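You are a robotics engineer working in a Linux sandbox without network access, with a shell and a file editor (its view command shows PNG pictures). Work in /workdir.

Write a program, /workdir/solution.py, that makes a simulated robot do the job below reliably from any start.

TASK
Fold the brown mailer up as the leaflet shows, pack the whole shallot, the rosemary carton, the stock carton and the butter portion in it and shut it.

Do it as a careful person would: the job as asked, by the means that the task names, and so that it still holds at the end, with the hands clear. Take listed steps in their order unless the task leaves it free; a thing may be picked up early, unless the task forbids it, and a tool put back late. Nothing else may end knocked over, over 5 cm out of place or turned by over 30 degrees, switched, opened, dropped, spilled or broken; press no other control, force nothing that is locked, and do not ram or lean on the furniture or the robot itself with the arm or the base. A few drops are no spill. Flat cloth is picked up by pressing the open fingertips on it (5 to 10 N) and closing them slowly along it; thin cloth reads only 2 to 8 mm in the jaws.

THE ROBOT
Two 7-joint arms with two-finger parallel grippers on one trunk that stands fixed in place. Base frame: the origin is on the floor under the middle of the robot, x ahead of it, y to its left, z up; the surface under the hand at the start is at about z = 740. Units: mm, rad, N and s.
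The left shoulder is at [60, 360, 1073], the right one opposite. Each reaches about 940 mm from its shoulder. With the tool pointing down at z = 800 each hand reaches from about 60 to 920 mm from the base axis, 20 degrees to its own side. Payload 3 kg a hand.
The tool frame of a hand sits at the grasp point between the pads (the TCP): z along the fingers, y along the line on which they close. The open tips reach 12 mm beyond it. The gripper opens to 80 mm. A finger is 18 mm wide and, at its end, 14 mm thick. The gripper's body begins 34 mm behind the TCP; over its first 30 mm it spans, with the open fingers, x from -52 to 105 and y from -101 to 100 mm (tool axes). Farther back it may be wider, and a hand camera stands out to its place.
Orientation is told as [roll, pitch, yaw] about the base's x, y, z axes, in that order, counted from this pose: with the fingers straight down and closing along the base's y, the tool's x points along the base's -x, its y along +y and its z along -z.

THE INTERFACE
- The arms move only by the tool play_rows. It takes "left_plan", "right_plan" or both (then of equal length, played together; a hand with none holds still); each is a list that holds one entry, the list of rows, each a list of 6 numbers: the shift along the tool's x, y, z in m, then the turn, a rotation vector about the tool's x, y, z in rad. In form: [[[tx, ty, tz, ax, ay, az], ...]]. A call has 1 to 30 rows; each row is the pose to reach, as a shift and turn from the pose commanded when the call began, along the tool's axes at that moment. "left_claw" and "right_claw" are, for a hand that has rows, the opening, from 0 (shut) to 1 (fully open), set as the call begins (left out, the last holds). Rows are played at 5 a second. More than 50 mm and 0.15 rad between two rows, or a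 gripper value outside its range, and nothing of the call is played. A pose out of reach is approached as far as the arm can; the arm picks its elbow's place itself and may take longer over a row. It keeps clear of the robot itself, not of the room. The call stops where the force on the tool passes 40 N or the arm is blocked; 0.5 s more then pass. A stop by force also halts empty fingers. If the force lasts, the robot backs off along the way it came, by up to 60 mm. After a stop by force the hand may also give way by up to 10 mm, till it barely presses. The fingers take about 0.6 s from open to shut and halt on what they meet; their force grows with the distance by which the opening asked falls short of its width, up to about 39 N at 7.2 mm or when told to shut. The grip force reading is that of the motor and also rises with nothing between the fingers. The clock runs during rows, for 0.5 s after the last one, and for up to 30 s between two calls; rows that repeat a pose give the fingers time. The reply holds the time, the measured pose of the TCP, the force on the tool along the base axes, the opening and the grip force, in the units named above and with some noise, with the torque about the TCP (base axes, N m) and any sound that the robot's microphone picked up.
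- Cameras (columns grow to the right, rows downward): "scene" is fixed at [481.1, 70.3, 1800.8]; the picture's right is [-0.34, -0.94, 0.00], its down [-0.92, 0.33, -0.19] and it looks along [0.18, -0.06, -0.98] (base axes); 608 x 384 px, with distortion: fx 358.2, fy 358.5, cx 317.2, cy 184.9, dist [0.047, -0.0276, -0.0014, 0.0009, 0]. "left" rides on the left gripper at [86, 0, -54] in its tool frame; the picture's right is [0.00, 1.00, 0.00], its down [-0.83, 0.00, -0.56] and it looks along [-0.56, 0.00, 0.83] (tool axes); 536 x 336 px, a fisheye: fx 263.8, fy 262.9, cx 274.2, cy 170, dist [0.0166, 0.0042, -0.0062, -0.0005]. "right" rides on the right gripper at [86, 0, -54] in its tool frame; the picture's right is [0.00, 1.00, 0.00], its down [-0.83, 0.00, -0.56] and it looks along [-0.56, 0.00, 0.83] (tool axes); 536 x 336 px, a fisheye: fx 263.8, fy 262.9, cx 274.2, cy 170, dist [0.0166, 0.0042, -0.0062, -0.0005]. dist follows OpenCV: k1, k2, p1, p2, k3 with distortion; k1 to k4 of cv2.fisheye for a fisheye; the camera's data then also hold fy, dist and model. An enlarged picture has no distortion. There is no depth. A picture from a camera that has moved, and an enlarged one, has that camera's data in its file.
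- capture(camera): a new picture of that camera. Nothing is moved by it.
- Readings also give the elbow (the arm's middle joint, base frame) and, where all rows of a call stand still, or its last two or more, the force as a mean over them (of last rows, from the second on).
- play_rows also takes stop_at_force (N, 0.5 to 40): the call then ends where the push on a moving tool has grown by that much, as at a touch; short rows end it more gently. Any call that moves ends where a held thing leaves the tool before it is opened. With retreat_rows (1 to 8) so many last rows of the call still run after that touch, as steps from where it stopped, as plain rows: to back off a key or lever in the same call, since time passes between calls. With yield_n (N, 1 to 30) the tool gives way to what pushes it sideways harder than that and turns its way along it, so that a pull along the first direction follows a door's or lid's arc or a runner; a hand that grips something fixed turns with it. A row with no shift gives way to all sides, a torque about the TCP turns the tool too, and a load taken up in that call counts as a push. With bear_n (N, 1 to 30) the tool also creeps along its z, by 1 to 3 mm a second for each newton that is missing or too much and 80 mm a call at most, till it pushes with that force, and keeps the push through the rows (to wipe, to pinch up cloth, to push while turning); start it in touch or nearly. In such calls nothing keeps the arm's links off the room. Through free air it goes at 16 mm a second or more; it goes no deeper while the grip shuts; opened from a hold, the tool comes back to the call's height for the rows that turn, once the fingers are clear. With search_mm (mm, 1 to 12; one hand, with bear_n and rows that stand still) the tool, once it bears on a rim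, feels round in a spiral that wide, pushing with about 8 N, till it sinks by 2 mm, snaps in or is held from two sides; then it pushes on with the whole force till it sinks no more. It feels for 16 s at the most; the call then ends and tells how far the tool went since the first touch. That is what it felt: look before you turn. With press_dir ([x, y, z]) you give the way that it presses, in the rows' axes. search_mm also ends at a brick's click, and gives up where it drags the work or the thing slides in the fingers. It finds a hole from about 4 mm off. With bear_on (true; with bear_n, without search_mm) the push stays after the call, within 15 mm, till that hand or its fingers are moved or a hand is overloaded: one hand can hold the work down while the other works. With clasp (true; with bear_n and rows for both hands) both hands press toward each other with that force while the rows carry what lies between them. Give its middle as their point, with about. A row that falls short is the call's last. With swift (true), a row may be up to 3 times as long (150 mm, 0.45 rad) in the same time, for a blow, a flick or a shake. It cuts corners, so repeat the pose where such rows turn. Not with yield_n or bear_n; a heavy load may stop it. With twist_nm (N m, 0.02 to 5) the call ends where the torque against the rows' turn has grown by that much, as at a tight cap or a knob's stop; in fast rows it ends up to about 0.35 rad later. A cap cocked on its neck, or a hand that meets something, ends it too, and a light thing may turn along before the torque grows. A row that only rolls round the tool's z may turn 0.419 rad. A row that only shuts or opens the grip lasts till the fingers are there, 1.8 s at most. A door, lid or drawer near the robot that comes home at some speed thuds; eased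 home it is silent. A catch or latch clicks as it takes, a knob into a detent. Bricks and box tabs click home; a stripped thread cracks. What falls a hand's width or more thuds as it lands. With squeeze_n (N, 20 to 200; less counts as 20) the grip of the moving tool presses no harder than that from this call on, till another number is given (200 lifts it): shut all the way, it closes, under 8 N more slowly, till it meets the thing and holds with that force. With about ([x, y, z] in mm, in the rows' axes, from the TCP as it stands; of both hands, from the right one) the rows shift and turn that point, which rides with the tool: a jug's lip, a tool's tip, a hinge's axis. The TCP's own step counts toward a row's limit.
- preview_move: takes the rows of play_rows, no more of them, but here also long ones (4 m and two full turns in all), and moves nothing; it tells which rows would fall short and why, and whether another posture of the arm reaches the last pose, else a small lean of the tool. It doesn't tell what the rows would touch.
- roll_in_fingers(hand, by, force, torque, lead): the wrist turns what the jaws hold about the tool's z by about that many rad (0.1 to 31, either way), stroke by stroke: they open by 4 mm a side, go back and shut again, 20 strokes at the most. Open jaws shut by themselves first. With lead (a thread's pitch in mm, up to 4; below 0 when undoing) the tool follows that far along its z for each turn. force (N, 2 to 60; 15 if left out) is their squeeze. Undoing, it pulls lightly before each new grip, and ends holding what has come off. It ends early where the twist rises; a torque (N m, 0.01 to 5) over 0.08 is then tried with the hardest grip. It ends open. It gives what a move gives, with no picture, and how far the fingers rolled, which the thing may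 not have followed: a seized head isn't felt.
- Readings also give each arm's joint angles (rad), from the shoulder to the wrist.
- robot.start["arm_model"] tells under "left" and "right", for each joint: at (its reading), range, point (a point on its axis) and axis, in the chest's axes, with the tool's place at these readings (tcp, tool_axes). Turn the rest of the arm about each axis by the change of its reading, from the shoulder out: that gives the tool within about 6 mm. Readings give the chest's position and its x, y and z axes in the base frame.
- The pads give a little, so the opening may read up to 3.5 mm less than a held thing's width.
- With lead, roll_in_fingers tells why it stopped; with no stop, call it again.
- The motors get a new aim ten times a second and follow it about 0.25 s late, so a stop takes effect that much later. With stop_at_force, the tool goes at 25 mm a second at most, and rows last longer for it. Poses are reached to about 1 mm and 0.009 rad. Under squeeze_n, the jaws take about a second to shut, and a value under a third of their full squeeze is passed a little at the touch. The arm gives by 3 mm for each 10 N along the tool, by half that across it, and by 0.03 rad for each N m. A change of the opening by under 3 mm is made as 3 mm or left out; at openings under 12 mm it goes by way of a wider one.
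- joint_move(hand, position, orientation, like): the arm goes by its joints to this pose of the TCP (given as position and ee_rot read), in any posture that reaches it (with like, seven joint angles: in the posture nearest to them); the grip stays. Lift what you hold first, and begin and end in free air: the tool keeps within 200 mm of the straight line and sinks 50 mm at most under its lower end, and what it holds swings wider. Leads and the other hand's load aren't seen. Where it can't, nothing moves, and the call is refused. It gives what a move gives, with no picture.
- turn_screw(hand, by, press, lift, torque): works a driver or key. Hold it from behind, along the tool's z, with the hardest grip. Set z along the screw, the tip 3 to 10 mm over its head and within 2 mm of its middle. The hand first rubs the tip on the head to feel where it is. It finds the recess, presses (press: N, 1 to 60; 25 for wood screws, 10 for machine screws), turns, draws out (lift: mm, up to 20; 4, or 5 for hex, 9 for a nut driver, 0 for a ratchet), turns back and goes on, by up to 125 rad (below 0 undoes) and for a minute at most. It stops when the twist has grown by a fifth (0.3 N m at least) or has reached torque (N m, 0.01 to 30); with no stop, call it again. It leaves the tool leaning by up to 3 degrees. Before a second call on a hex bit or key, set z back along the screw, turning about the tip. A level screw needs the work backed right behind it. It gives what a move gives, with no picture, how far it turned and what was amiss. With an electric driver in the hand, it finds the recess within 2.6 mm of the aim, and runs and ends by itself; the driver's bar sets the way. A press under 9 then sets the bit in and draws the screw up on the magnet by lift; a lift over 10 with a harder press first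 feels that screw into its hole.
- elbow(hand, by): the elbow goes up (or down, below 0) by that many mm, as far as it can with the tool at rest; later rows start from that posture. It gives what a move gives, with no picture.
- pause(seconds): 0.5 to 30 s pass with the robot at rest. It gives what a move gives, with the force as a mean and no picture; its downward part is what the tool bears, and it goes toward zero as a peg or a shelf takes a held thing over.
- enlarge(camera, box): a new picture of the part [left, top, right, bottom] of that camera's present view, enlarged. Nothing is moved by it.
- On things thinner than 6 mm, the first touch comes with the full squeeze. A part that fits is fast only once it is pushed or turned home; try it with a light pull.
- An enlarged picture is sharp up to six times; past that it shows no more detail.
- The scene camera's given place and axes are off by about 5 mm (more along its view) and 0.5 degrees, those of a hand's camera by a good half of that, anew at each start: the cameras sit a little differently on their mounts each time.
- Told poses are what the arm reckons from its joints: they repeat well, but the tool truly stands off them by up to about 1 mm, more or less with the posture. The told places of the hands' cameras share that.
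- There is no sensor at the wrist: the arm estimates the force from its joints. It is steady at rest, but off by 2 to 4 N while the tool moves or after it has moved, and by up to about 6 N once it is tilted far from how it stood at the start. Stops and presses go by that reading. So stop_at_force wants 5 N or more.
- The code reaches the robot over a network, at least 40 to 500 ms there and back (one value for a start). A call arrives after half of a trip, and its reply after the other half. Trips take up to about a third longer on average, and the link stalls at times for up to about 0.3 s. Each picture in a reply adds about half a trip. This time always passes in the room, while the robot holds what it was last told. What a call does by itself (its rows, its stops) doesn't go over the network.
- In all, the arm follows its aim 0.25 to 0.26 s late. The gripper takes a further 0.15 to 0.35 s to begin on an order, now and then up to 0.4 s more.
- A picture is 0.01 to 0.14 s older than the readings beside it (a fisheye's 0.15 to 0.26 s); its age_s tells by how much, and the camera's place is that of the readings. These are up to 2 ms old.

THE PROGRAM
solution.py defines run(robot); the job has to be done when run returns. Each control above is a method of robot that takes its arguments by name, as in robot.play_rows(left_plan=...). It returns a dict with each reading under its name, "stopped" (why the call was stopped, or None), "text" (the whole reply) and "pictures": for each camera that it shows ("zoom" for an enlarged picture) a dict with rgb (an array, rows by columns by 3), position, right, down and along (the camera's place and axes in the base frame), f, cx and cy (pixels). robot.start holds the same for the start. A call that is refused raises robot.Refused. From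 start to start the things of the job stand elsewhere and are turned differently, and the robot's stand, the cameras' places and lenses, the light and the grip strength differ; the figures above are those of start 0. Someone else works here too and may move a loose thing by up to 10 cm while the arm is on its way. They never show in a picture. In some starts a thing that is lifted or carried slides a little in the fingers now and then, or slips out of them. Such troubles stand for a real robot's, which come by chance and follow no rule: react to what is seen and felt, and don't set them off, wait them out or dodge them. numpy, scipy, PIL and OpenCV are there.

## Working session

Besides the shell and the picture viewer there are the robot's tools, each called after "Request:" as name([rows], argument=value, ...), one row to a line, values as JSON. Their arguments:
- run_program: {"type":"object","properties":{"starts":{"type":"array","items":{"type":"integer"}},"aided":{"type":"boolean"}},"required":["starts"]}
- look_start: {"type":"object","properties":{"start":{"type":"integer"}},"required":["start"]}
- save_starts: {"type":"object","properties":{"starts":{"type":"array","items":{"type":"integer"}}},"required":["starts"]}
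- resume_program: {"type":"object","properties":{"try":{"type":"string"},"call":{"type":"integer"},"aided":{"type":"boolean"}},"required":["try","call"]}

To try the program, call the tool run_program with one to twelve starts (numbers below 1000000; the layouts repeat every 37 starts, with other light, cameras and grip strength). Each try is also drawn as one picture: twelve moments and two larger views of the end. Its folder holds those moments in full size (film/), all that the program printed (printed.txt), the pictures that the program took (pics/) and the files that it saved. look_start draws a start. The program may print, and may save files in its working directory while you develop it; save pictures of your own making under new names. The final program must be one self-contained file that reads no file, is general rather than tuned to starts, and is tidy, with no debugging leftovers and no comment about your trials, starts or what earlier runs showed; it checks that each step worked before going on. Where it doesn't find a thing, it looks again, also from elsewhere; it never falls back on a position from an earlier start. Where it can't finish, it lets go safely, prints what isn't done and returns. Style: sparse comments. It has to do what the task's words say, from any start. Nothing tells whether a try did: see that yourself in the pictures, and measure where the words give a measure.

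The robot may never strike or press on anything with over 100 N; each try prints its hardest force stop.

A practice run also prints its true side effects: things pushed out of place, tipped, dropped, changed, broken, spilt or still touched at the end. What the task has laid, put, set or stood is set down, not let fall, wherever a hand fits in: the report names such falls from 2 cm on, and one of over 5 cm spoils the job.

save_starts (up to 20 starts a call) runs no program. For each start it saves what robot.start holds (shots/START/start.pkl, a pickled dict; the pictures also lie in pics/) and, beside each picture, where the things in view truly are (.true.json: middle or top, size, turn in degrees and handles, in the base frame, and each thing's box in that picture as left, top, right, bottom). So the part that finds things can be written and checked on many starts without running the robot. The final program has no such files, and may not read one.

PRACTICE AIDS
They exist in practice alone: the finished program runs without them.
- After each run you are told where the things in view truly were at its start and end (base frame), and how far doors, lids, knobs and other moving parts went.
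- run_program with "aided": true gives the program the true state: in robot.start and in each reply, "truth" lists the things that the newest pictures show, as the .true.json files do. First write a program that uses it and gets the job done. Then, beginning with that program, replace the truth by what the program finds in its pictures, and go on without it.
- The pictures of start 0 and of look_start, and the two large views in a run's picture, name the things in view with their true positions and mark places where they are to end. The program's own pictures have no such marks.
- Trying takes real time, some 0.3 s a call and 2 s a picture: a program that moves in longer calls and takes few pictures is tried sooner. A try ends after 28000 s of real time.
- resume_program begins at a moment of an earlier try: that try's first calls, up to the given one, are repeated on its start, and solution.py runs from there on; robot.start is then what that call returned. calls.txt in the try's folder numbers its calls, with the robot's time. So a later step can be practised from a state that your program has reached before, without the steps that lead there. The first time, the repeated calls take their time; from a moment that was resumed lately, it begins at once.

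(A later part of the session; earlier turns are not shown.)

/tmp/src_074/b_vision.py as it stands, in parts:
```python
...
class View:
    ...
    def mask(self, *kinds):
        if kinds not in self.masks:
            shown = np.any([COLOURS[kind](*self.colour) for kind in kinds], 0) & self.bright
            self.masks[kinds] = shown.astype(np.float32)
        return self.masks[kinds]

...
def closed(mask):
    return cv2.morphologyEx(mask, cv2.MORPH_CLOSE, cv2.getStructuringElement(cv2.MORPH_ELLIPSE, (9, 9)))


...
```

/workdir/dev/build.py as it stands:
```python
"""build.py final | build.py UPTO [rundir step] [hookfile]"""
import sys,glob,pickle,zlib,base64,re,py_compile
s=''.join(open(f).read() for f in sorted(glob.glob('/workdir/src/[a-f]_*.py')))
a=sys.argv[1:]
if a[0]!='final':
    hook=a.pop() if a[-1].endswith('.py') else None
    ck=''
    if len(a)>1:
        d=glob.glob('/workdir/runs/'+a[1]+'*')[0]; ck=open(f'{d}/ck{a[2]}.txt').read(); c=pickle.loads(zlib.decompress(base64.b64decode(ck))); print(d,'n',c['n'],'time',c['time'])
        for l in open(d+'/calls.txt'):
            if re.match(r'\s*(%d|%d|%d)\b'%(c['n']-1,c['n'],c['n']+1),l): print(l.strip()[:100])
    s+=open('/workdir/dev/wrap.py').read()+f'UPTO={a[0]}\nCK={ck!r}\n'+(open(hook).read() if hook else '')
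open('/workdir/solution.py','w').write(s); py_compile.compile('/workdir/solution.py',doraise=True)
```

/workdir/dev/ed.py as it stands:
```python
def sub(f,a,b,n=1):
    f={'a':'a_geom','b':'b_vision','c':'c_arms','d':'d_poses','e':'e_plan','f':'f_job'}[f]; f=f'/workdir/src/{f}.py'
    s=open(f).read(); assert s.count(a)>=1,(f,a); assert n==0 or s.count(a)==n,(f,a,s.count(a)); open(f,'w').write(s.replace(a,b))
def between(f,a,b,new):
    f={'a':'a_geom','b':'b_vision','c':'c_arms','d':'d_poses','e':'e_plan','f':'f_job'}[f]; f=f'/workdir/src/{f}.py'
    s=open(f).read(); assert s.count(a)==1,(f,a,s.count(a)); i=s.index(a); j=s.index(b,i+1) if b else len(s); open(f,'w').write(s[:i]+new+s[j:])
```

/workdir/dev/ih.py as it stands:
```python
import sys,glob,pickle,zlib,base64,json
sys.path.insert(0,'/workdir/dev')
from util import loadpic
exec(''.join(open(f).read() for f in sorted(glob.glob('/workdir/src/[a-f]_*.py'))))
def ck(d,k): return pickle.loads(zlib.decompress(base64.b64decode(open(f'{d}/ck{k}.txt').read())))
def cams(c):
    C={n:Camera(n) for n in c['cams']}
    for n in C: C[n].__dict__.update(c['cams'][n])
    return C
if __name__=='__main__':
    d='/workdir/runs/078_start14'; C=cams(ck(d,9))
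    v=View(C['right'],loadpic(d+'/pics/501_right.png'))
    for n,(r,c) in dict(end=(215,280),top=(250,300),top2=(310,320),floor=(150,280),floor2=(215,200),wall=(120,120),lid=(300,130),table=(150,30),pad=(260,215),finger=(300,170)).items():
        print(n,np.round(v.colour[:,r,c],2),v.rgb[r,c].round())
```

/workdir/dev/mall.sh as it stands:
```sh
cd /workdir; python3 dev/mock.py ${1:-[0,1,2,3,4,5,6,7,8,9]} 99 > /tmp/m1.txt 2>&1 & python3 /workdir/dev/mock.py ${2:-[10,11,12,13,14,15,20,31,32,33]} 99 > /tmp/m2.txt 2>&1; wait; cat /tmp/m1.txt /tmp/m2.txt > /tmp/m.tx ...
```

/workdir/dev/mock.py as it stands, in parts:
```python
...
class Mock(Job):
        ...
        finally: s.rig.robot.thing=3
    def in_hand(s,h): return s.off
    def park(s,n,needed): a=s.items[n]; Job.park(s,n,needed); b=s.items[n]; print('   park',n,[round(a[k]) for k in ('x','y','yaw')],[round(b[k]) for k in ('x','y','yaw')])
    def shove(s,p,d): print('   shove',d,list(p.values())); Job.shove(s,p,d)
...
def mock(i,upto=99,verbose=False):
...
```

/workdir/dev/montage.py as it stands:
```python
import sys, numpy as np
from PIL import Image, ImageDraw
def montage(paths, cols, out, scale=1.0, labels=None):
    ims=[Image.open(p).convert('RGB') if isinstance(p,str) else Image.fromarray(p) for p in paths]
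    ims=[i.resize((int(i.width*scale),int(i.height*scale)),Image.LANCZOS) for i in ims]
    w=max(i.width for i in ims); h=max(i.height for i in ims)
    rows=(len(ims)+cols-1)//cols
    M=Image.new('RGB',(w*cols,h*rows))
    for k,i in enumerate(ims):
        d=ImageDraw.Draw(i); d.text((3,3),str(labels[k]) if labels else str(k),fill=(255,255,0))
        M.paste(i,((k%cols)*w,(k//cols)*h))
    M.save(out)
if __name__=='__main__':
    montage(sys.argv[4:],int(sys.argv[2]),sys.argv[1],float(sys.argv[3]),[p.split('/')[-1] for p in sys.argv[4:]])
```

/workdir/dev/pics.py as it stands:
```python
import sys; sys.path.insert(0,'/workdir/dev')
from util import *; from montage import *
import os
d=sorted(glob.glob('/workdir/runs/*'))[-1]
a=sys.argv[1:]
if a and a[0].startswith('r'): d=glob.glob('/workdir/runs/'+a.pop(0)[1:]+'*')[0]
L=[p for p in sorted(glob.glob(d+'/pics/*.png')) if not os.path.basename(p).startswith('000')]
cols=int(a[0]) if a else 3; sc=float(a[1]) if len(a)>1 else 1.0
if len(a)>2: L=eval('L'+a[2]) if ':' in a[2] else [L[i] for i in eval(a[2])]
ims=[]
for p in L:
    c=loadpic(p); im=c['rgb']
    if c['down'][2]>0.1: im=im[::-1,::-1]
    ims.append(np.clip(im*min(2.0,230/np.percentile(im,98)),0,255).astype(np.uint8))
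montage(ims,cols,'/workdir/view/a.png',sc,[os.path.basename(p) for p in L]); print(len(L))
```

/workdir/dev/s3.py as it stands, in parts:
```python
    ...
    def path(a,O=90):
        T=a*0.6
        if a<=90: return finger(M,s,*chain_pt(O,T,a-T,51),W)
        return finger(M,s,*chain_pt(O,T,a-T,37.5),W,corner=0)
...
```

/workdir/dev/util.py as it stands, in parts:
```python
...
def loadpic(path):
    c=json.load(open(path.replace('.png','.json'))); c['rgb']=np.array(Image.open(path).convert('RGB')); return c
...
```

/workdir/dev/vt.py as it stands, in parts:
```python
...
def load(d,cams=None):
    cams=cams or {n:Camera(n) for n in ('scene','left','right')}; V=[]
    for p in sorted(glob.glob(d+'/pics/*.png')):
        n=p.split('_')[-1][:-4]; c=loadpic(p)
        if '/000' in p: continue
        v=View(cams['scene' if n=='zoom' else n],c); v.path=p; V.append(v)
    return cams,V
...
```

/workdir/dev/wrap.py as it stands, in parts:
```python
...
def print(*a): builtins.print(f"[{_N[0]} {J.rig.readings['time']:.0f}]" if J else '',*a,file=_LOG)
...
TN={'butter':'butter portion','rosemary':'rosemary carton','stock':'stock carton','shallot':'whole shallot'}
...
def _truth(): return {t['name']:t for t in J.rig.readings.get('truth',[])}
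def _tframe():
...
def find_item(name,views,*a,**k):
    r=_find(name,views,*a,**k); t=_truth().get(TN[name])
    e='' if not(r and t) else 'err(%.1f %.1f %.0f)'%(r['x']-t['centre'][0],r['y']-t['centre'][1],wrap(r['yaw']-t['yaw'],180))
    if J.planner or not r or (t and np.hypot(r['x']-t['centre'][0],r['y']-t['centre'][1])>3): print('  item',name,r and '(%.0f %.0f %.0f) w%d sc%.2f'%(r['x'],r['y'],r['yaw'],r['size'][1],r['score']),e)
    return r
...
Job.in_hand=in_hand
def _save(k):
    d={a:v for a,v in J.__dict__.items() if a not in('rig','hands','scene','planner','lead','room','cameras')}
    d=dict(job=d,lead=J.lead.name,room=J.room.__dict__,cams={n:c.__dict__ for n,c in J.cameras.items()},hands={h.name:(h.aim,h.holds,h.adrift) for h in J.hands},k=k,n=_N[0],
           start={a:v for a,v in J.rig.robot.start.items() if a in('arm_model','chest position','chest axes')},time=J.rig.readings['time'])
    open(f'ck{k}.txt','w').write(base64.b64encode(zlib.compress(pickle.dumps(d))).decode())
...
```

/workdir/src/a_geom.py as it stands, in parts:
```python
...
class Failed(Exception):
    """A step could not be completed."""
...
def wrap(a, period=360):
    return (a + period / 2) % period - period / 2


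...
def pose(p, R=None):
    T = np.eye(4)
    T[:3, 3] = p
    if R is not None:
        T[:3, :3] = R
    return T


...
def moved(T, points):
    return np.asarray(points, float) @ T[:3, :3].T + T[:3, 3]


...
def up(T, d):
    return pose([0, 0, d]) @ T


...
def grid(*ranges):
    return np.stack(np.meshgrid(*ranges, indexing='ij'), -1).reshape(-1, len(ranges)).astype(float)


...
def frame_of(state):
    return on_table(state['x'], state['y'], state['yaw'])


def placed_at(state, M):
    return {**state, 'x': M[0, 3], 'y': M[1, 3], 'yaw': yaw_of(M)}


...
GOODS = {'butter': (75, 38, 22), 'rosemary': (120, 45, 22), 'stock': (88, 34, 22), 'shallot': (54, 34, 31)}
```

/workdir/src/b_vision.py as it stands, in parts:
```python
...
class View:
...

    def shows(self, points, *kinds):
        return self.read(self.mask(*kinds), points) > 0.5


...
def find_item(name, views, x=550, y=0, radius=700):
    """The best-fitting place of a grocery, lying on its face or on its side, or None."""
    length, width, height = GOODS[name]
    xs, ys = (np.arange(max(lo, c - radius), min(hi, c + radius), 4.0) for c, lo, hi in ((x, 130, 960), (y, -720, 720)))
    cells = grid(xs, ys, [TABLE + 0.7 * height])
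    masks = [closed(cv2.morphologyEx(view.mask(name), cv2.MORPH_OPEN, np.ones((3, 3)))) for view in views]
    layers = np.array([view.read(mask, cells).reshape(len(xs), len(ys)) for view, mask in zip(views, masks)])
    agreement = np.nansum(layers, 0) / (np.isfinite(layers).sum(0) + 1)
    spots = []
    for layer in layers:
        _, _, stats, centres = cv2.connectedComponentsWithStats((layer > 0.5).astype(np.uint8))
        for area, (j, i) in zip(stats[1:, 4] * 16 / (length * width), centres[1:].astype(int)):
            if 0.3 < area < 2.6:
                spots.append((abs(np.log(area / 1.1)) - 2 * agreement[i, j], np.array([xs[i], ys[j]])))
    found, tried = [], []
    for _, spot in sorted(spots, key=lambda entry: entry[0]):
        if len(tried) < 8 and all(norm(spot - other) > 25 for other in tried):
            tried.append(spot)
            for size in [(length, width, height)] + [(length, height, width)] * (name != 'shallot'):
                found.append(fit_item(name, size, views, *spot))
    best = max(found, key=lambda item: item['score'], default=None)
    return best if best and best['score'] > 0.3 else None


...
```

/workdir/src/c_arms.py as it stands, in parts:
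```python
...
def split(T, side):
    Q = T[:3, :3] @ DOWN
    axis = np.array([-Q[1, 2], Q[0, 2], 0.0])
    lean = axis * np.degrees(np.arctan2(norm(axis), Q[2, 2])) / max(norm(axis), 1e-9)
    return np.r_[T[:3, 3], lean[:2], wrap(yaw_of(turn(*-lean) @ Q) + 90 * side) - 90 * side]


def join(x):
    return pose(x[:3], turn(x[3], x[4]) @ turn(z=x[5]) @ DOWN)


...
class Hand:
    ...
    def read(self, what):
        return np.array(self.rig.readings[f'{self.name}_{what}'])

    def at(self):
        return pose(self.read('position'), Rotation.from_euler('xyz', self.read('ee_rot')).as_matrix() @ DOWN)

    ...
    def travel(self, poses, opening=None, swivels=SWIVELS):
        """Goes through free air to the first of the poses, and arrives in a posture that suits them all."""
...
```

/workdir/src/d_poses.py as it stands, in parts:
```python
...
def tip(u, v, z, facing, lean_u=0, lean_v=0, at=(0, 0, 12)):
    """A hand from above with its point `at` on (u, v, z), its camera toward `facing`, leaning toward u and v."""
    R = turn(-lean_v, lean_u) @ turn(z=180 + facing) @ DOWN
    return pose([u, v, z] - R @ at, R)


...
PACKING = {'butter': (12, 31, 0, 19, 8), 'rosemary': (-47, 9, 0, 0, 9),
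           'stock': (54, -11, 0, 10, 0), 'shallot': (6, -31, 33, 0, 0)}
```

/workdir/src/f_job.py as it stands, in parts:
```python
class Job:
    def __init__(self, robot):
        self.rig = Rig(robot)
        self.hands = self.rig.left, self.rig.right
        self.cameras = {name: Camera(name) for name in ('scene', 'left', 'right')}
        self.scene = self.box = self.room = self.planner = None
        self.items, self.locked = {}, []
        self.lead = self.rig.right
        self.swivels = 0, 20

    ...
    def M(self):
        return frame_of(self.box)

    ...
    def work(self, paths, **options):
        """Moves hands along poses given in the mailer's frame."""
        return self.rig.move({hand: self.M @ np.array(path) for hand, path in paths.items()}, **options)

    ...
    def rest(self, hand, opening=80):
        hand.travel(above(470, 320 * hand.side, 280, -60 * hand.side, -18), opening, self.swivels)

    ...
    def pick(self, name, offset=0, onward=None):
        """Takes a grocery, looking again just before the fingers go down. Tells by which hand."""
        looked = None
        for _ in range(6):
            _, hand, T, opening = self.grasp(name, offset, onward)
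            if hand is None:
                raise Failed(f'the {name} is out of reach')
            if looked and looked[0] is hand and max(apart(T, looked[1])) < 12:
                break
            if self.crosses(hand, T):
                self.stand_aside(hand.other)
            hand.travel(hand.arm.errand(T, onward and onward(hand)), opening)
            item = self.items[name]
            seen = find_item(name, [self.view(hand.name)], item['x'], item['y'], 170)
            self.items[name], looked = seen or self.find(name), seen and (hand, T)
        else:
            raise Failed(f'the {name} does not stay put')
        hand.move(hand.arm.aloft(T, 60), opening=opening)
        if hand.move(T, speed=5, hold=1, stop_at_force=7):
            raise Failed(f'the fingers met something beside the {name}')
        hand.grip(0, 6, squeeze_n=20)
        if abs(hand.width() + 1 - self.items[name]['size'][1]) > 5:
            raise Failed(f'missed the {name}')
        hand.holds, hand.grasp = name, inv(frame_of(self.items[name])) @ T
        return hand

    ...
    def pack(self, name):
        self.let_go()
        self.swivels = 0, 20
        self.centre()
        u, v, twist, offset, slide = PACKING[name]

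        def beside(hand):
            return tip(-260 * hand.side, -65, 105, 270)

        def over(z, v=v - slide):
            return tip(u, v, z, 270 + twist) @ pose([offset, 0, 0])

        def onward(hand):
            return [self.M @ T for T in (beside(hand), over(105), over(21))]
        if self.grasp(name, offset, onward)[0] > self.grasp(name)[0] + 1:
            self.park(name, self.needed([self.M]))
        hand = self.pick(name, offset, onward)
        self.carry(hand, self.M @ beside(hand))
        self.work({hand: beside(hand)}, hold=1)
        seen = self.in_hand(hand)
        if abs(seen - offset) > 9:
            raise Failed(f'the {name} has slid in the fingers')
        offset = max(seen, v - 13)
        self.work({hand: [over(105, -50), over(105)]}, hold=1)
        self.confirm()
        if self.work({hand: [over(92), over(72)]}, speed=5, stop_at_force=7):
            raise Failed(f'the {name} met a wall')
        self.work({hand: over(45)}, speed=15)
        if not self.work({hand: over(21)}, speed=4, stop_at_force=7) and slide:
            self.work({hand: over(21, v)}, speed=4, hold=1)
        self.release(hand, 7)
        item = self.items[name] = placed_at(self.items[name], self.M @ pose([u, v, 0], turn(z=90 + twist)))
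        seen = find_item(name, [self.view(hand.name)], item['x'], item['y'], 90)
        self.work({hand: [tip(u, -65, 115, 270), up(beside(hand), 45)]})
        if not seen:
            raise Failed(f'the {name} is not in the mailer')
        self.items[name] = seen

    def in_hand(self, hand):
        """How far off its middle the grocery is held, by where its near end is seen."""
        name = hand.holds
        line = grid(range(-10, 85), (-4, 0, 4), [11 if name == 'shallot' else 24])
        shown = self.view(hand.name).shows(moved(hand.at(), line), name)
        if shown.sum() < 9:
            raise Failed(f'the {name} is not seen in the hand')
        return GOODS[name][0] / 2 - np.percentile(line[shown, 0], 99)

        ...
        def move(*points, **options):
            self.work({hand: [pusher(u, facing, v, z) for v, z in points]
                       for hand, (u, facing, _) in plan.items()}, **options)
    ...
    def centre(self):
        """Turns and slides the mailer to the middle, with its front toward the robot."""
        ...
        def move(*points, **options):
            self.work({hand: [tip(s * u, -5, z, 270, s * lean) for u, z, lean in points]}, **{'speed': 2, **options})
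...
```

```bash
cd /workdir; cat runs/080_start14/log.txt | cut -c1-220
```

```text
[534 1002] == 12 pack the shallot
[538 1007]   item shallot (515 466 114) w34 sc1.00 err(1.0 -0.2 -5)
[542 1014]   item shallot (515 463 116) w34 sc1.00 err(1.2 -2.8 -3)
[548 1026]   inhand shallot 2.1 3.1
[551 1028]   obs confirm:1242<pack:1362 sh1.00 n273 sp0.4 (490 2 -92) err(-2.6 -0.1 0.0) front=90/90 back=89/89 Lfe=90 Lbe=90 Lo=90/90 Lt=81/82 Li=99/97 Rfe=90 Rbe=90 Ro=90/90 Rt=81/82 Ri=99/98
[557 1036]   item shallot None 
[565 1046]    ok cpu1 real211 (490 2 -92) err(-2.5 -2.1 0.0) front=90 back=89 Lfe=90 Lbe=90 Lo=90/90 Lt=81/82 Li=99 Rfe=90 Rbe=90 Ro=90/90 Rt=81/82 Ri=99/98
[565 1046] == 13 crease the tuck flap
[569 1053]   obs confirm:1242<crease_flap:1720 sh0.98 n489 sp0.4 (492 -1 -92) err(-0.6 0.1 -0.4) front=90 back=89/89 flap=2/0 Lfe=90 Lbe=90 Lo=90/90 Lt=81/82 Li=99/97 Rfe=90 Rbe=90 Ro=90 Rt=81/82 Ri=99
[580 1073]   obs check:1247<crease_flap:1733 sh0.98 n472 sp0.4 (493 -0 -93) err(-0.2 0.9 -0.4) front=90 back=89/89 flap=52/56 Lfe=90 Lbe=90 Lo=90/90 Lt=81/82 Li=99/97 Rfe=90 Rbe=90 Ro=90 Rt=81/82 Ri=99
[580 1073]    ok cpu1 real250 (493 -0 -93) err(-0.2 0.9 -0.4) front=90 back=89/89 flap=52/56 Lfe=90 Lbe=90 Lo=90/90 Lt=81/82 Li=99/97 Rfe=90 Rbe=90 Ro=90 Rt=81/82 Ri=99
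[580 1073] == 14 fold in the lid wings
[585 1080]   obs confirm:1242<crease_wings:1740 sh0.99 n519 sp0.4 (493 -2 -92) err(1.2 0.6 0.1) front=90 back=89 flap=52/56 Lfe=90 Lbe=90 Lw=6/0 Lo=90/90 Lt=81/82 Li=99/97 Rfe=90 Rbe=90 Rw=2/0 Ro=90/90 Rt=81/82 Ri=99/98
[605 1121]   obs crease_wings:1754 sh0.96 n290 sp0.4 (492 -5 -91) err(1.4 -1.0 0.4) front=90 back=89 flap=52/56 Lfe=90 Lbe=90 Lw=94/93 Lo=90/90 Lt=81/82 Li=99/97 Rfe=90 Rbe=90 Rw=90/94 Ro=90/90 Rt=81/82 Ri=99/98
[605 1121]    ok cpu1 real331 (492 -5 -91) err(1.4 -1.0 0.4) front=90 back=89 flap=52/56 Lfe=90 Lbe=90 Lw=94/93 Lo=90/90 Lt=81/82 Li=99/97 Rfe=90 Rbe=90 Rw=90/94 Ro=90/90 Rt=81/82 Ri=99/98
[605 1121] == 15 shut the lid
[613 1131]   obs confirm:1242<shut:1783 sh1.00 n409 sp0.4 (494 -4 -92) err(0.4 0.2 0.1) front=90/90 back=89/90 lid=1/-0 flap=55/56 Lfe=90 Lbe=90 Lw=94/93 Lo=90 Lt=81/82 Li=99 Rfe=90 Rbe=90 Rw=89/94 Ro=90/90 Rt=81/82 Ri=9
[627 1163]   obs check:1247<shut:1801 sh1.00 n540 sp0.5 (493 -4 -92) err(0.6 -1.5 0.6) front=90/89 back=89/91 lid=108/90 flap=90/90 Lfe=90 Lbe=90 Lw=94 Lo=90 Lt=81/82 Li=99 Rfe=90 Rbe=90 Rw=91/94 Ro=90/90 Rt=81/85 Ri=99/
[627 1163]    ok cpu1 real393 (493 -4 -92) err(0.6 -1.5 0.6) front=90/89 back=89/91 lid=108/90 flap=90/90 Lfe=90 Lbe=90 Lw=94 Lo=90 Lt=81/82 Li=99 Rfe=90 Rbe=90 Rw=91/94 Ro=90/90 Rt=81/85 Ri=99/94
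[635 1175] DONE (493 -4 -92) err(0.6 -1.1 0.3) front=90 back=89 lid=108 flap=90 Lfe=90 Lbe=90 Lw=94/93 Lo=90/90 Lt=81/82 Li=99/97 Rfe=90 Rbe=90 Rw=91/94 Ro=90/90 Rt=81/85 Ri=99/94
```

View /workdir/runs/080_start14/film.png

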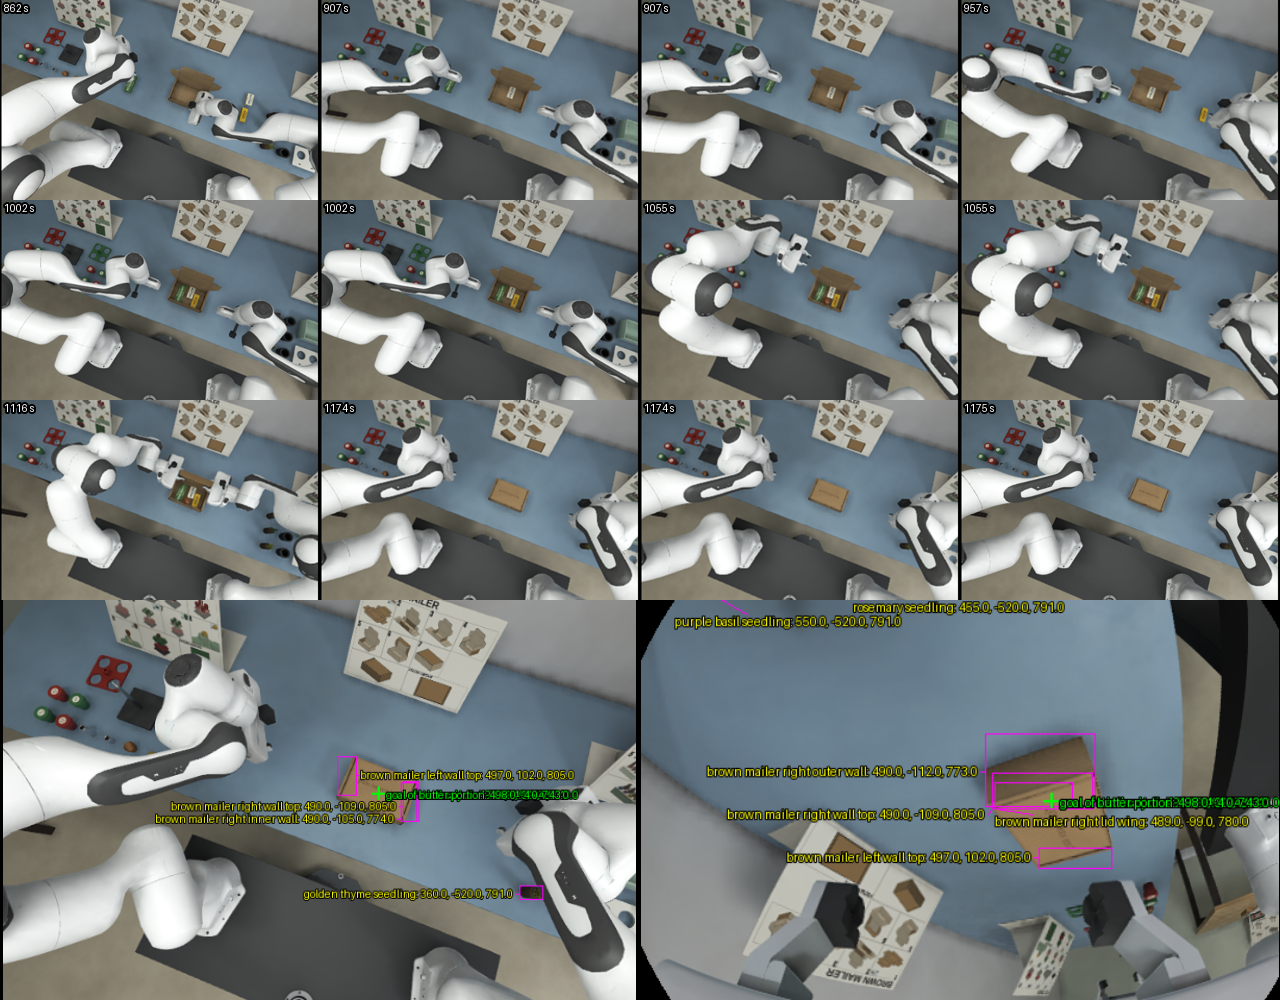

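```bash
cd /workdir && ls runs/080_start14/pics | grep png | tr '\n' ' '; python3 dev/pics.py 3 0.85 "[5,7,8,9,-4,-3,-2,-1]"
```

```text
591_scene.png 595_left.png 599_left.png 605_left.png 607_left.png 608_right.png 614_left.png 615_zoom.png 620_zoom.png 621_left.png 622_right.png 625_left.png 626_right.png 637_left.png 638_right.png 642_left.png 643_right.png 663_left.png 664_right.png 671_left.png 672_right.png 685_left.png 686_right.png 8
```

View /workdir/view/a.png

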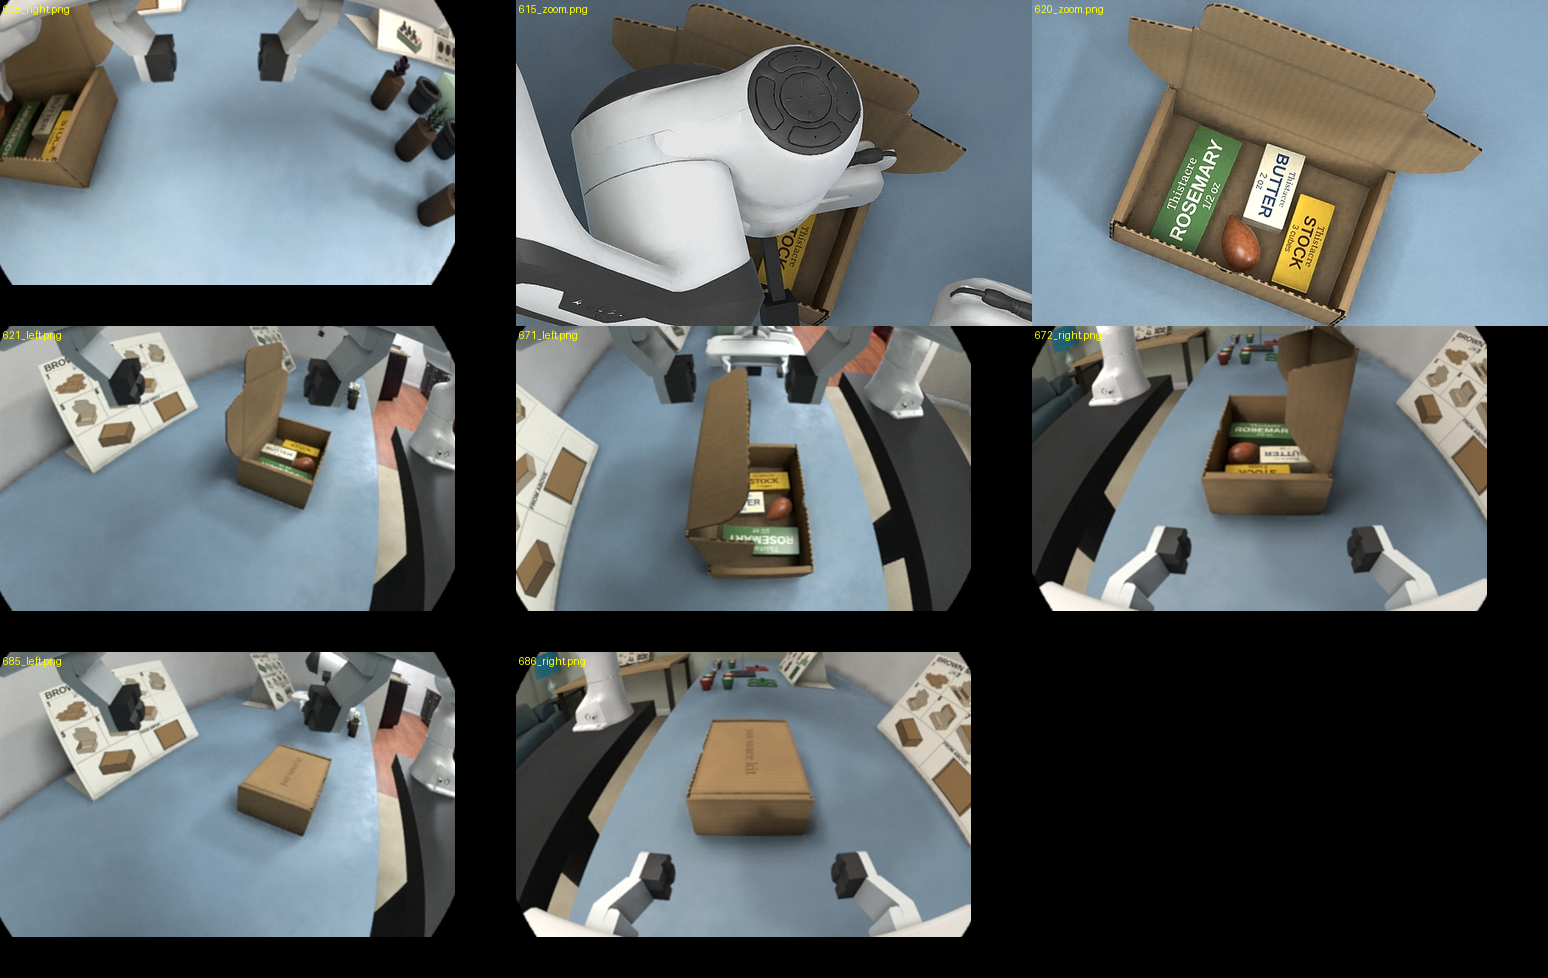

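```bash
cd /workdir && cat > /tmp/t.py <<'E'
import sys; sys.path.insert(0,'/workdir/dev')
from ih import *
from montage import montage
d='/workdir/runs/080_start14'; c=ck(d,13); C=cams(c); box=c['job']['box']; M=frame_of(box)
TR=dict(shallot=(460,-6,34),rosemary=(492,47,-4),stock=(479,-60,0),butter=(521,-19,0))
ims=[]
for p in ('614_left','620_zoom'):
    v=View(C['scene' if 'zoom' in p else p.split('_')[1]],loadpic(f'{d}/pics/{p}.png'))
    for name in GOODS:
        r=find_item(name,[v],box['x'],box['y'],130)
        print(p,name,r and {k:round(float(r[k]),2) for k in ('x','y','yaw','score')},TR[name])
    im=v.picture['rgb'].copy(); ims.append(im)
    o=np.zeros_like(im)
    for k,col in dict(table=(90,90,160),card=(120,90,50),shallot=(255,0,0),rosemary=(0,255,0),stock=(255,255,0),butter=(255,255,255)).items(): o[v.mask(k)>0]=col
    ims.append(o)
montage(ims,2,'/workdir/view/a.png',1.0)
E
python3 /tmp/t.py
```

```text
614_left butter None (521, -19, 0)
614_left rosemary None (492, 47, -4)
614_left stock {'x': 485.51, 'y': -55.97, 'yaw': -0.08, 'score': 1.0} (479, -60, 0)
614_left shallot None (460, -6, 34)
620_zoom butter {'x': 520.52, 'y': -16.63, 'yaw': 1.7, 'score': 0.93} (521, -19, 0)
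620_zoom rosemary {'x': 492.47, 'y': 50.6, 'yaw': 176.66, 'score': 0.69} (492, 47, -4)
620_zoom stock {'x': 480.26, 'y': -58.41, 'yaw': 0.55, 'score': 1.0} (479, -60, 0)
620_zoom shallot {'x': 456.35, 'y': -4.38, 'yaw': 34.63, 'score': 0.95} (460, -6, 34)
```

View /workdir/view/a.png

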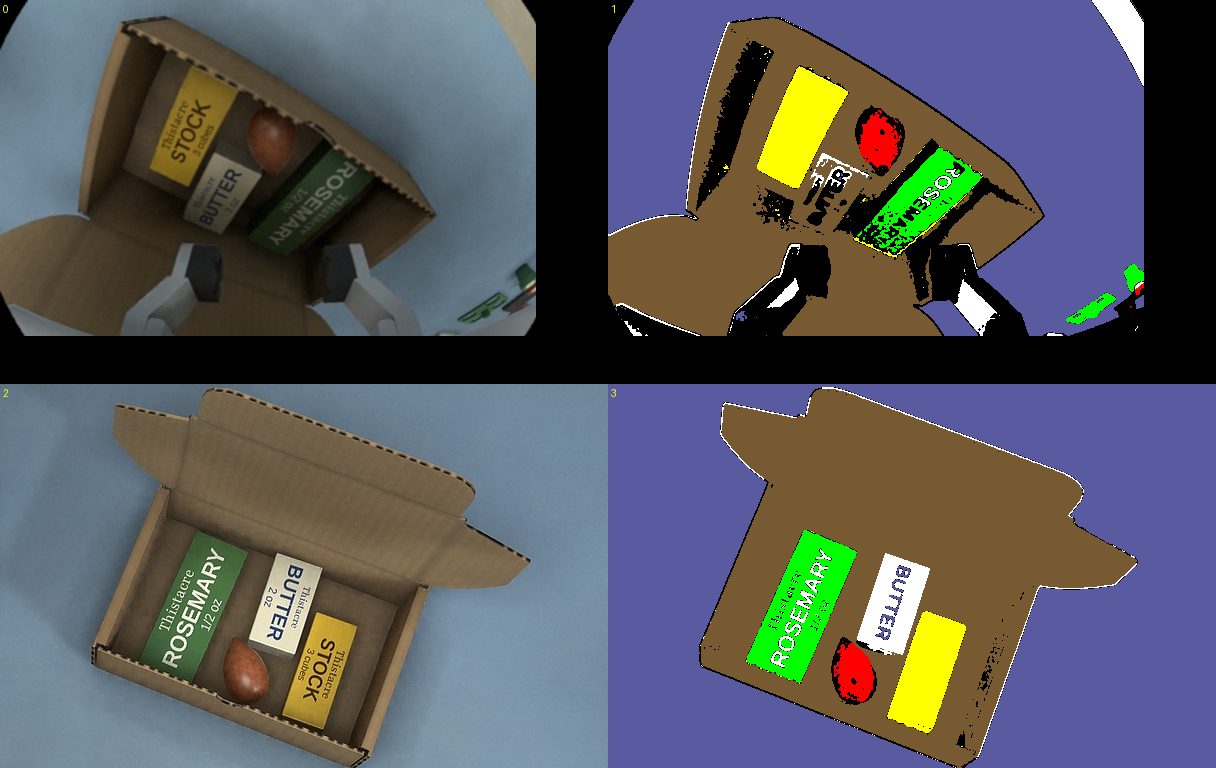

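```bash
cd /workdir && python3 - <<'E'
import json,glob,numpy as np
P=[]
for i in range(37):
    try: c=json.load(open(f'shots/{i}/pics/000_scene.json'))
    except Exception as e: print(i,'none'); continue
    P.append(c['position']); 
P=np.array(P); print(P.min(0),P.max(0)); print(np.round(P[::3]).astype(int).tolist())
E
```

```text
[  72.  -393.9 1476. ] [ 481.1  902.1 2221.9]
[[481, 70, 1801], [347, 15, 1843], [343, 66, 1831], [302, -11, 1872], [349, 641, 1476], [212, 902, 1578], [190, -160, 1743], [271, -294, 2132], [472, -81, 1848], [460, 66, 1855], [275, -93, 1859], [418, -56, 1829], [171, 63, 1796]]
```

```bash
cd /workdir && python3 - <<'E'
import json,glob,numpy as np
for i in range(37):
    c=json.load(open(f'shots/{i}/pics/000_scene.json')); p=np.array(c['position']); d=p-[490,0,765]
    # where the sight line passes z=1020..1400
    print(i,np.round(p).astype(int),'tilt x %.0f y %.0f'%(np.degrees(np.arctan2(d[0],d[2])),np.degrees(np.arctan2(d[1],d[2]))),end=' | ' if i%2==0 else '\n')
E
```

```text
0 [ 481   70 1801] tilt x -0 y 4 | 1 [ 326   94 1791] tilt x -9 y 5
2 [ 297  110 1852] tilt x -10 y 6 | 3 [ 347   15 1843] tilt x -8 y 1
4 [ 345 -256 1803] tilt x -8 y -14 | 5 [ 411 -111 1832] tilt x -4 y -6
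6 [ 343   66 1831] tilt x -8 y 4 | 7 [ 323   52 1877] tilt x -9 y 3
8 [ 193 -378 2170] tilt x -12 y -15 | 9 [ 302  -11 1872] tilt x -10 y -1
10 [ 195 -100 2156] tilt x -12 y -4 | 11 [ 217  -55 1827] tilt x -14 y -3
12 [ 349  641 1476] tilt x -11 y 42 | 13 [ 382 -230 1779] tilt x -6 y -13
14 [ 189   37 1791] tilt x -16 y 2 | 15 [ 212  902 1578] tilt x -19 y 48
16 [ 406  189 1825] tilt x -5 y 10 | 17 [ 314  -16 1850] tilt x -9 y -1
18 [ 190 -160 1743] tilt x -17 y -9 | 19 [ 350  131 1847] tilt x -7 y 7
20 [ 350  -16 1898] tilt x -7 y -1 | 21 [ 271 -294 2132] tilt x -9 y -12
22 [ 452 -211 1828] tilt x -2 y -11 | 23 [  72 -141 1757] tilt x -23 y -8
24 [ 472  -81 1848] tilt x -1 y -4 | 25 [ 206  -48 2222] tilt x -11 y -2
26 [ 270 -300 1804] tilt x -12 y -16 | 27 [ 460   66 1855] tilt x -2 y 3
28 [ 476 -394 1798] tilt x -1 y -21 | 29 [ 380  239 1802] tilt x -6 y 13
30 [ 275  -93 1859] tilt x -11 y -5 | 31 [ 356   78 1835] tilt x -7 y 4
32 [ 257 -375 1818] tilt x -12 y -20 | 33 [ 418  -56 1829] tilt x -4 y -3
34 [ 436   -1 1836] tilt x -3 y -0 | 35 [ 335   -3 1841] tilt x -8 y -0
36 [ 171   63 1796] tilt x -17 y 4 | 
```

```bash
cd /workdir && python3 - <<'E'
import sys; sys.path.insert(0,'dev')
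from ed import *
sub('d',"'stock': (54, -11, 0, 10, 0)","'stock': (54, -8, 0, 13, 0)")
sub('f','''        self.centre()
        u, v, twist, offset, slide = PACKING[name]
''','''        self.centre()
        hand, spots = self.lead, {}
        if name in self.begun:
            spots = self.look_inside(hand)
        if name not in spots and not self.within(self.items[name]):
            self.begun.add(name)
            hand = self.put_in(name)
            spots = self.look_inside(hand)
            if name not in spots:
                raise Failed(f'the {name} is not in the mailer')
        self.items.pop(name)
        for _ in range(3):
            if any([self.nudge(hand, covered) for covered in spots.values()]):
                spots = self.look_inside(hand)
        self.rest(hand)

    def within(self, item):
        return bool(self.locked) and (np.abs(moved(inv(self.M), [item['x'], item['y'], 0])[:2]) < (100, 69)).all()

    def put_in(self, name):
        u, v, twist, offset, slide = PACKING[name]
''')
between('f',"        item = self.items[name] = placed_at(","    def in_hand(self, hand):",'''        self.work({hand: [tip(u, -65, 115, 270), tip(u, -65, 290, 270)]})
        return hand

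    def look_inside(self, hand):
        """The groceries seen in the mailer, each with the spots that it covers."""
        hand.travel(self.M @ [tip(0, 10, 290, 270), tip(0, -20, 25, 270)], 80, (0, 20))
        view = self.view(hand.name)
        cells = grid(range(-98, 99, 2), range(-66, 67, 2), [24])
        spots = {name: cells[view.read(view.solid(name), moved(self.M, cells)) > 0.5, :2] for name in self.begun}
        return {name: covered for name, covered in spots.items() if 4 * len(covered) > 0.2 * np.prod(GOODS[name][:2])}

    def nudge(self, hand, covered):
        """Slides a grocery away from where the tuck flap and the wings go in, if it lies there."""
        low, high = np.percentile(covered, (1, 99), 0)
        shift = np.maximum((-83, -54) - low, 0) + np.minimum((83, 99) - high, 0)
        if np.abs(shift).max() < 6.5:
            return False
        u, v = np.clip(covered.mean(0), (-75, -50), (75, 12 - shift[1]))
        self.work({hand: [tip(u, -40, 290, 270), tip(u, v, 110, 270), tip(u, v, 66, 270)]}, opening=0)
        if self.work({hand: tip(u, v, 20, 270)}, speed=3, stop_at_force=5):
            hand.move(pose(self.M[:3, :2] @ shift) @ hand.aim, speed=2, bear_n=4)
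            hand.aim = hand.at()
        hand.move(up(hand.aim, 90))
        self.work({hand: tip(u, -40, 290, 270)})
        return True

''')
sub('f',"        self.items, self.locked = {}, []","        self.items, self.begun, self.locked = {}, set(), []")
sub('f','''            if hand is None:
                raise Failed(f'the {name} is out of reach')''','''            if hand is None or self.within(self.items[name]):
                raise Failed(f'the {name} is out of reach')''')
sub('b','''    def shows(self, points, *kinds):''','''    def solid(self, kind):
        """The mask without specks and lettering."""
        return closed(cv2.morphologyEx(self.mask(kind), cv2.MORPH_OPEN, np.ones((3, 3))))

    def shows(self, points, *kinds):''')
sub('b','''    masks = [closed(cv2.morphologyEx(view.mask(name), cv2.MORPH_OPEN, np.ones((3, 3)))) for view in views]
    layers = np.array([view.read(mask, cells).reshape(len(xs), len(ys)) for view, mask in zip(views, masks)])''','''    layers = np.array([view.read(view.solid(name), cells).reshape(len(xs), len(ys)) for view in views])''')
s=open('dev/wrap.py').read()
s=s.replace("def _save(k):",'''_li=Job.look_inside
def look_inside(self,hand):
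    r=_li(self,hand); t=_truth(); M=_tframe()
    print('  inside',' '.join(f"{n} {4*len(c)/np.prod(GOODS[n][:2]):.2f} {np.percentile(c,(1,99),0).T.round().astype(int).tolist()}"+(str(moved(inv(M),t[TN[n]]['centre']).round().astype(int).tolist()) if TN[n] in t and M is not None else '') for n,c in r.items())); return r
Job.look_inside=look_inside
def _save(k):''')
open('dev/wrap.py','w').write(s)
s=open('dev/mock.py').read()
s=s.replace("    def in_hand(s,h): return s.off","    def in_hand(s,h): return s.off\n    def look_inside(s,h): h.travel(s.M @ [tip(0, 10, 290, 270), tip(0, -20, 25, 270)], 80, (0, 20)); return {n:np.zeros((5,2)) for n in s.begun}")
open('dev/mock.py','w').write(s)
E
grep -n "self.items.pop\|self.items\[name\]" src/f_job.py | head -30; bash dev/mall.sh
```

```text
122:            self.items[name] = item or self.find(name)
175:        return self.planner.grasp(self.items[name], 10.5 if name == 'shallot' else 12, self.relief(name), *aims)
182:            if hand is None or self.within(self.items[name]):
189:            item = self.items[name]
191:            self.items[name], looked = seen or self.find(name), seen and (hand, T)
198:        if abs(hand.width() + 1 - self.items[name]['size'][1]) > 5:
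200:        hand.holds, hand.grasp = name, inv(frame_of(self.items[name])) @ T
250:        self.set_down(hand, self.planner.free_spot(self.items[name], hand, self.relief(name), needed))
260:        if name not in spots and not self.within(self.items[name]):
266:        self.items.pop(name)
arm @raise_front:366 3:-2 
clash @crease_wings:705 6:-1 
clash @fold_side:569 9:-1 
clash @open_wings:713<crease_wings:697 1:-1 
clash @pick:195<park:249 9:-4 
clash @pick:195<put_in:288 1:-2 33:-6 
clash @press_ears:617<fold_side:556 3:-1 
clash @set_down:225<park:250 12:-7 
clash @shut:751 6:-1 
hand @raise_side:591<fold_side:552 0:34 1:34 2:34 3:34 4:34 5:34 6:34 7:34 8:34 20
slack q1@put_in:301<pack:262 14:9 
slack q4@back_off:89<withdraw:77 1:1 3:2 4:6 32:5 
slack q4@fold_ear:533 0:8 1:8 2:8 4:8 5:8 6:8 7:8 11:8 12:8 15
slack q4@fold_ear:535 8:8 9:8 10:8 15:8 
slack q4@fold_ear:536 3:9 
slack q4@pick:194<put_in:288 7:9 
slack q4@pick:197<park:249 7:9 
slack q4@raise_front:361 9:7 
slack q4@raise_front:368 11:9 
slack q4@rest:69<withdraw:79 2:7 10:5 
slack q7@back_off:90<withdraw:77 15:2 
slack q7@release:232<put_in:302 1:5 9:4 
start 0 start 1 start 2 start 3 start 4 start 5 start 6 start 7 start 8 start 9 start 10 start 11 start 12 start 13 start 14 start 15 start 20 start 31    shove 120 [(210, 0, 5), (-210, 90, 5)] start 32 start 33    shove 120 [(210, 0, 5), (-210, 90, 5)] 
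```

```bash
cd /workdir && python3 - <<'E'
import sys; sys.path.insert(0,'dev')
from ed import *
sub('f',"        self.items.pop(name)\n","")
sub('f','''                spots = self.look_inside(hand)
        self.rest(hand)
''','''                spots = self.look_inside(hand)
        self.rest(hand)
        del self.items[name]
''')
E
python3 dev/build.py 15
```

```text
(no output)
```

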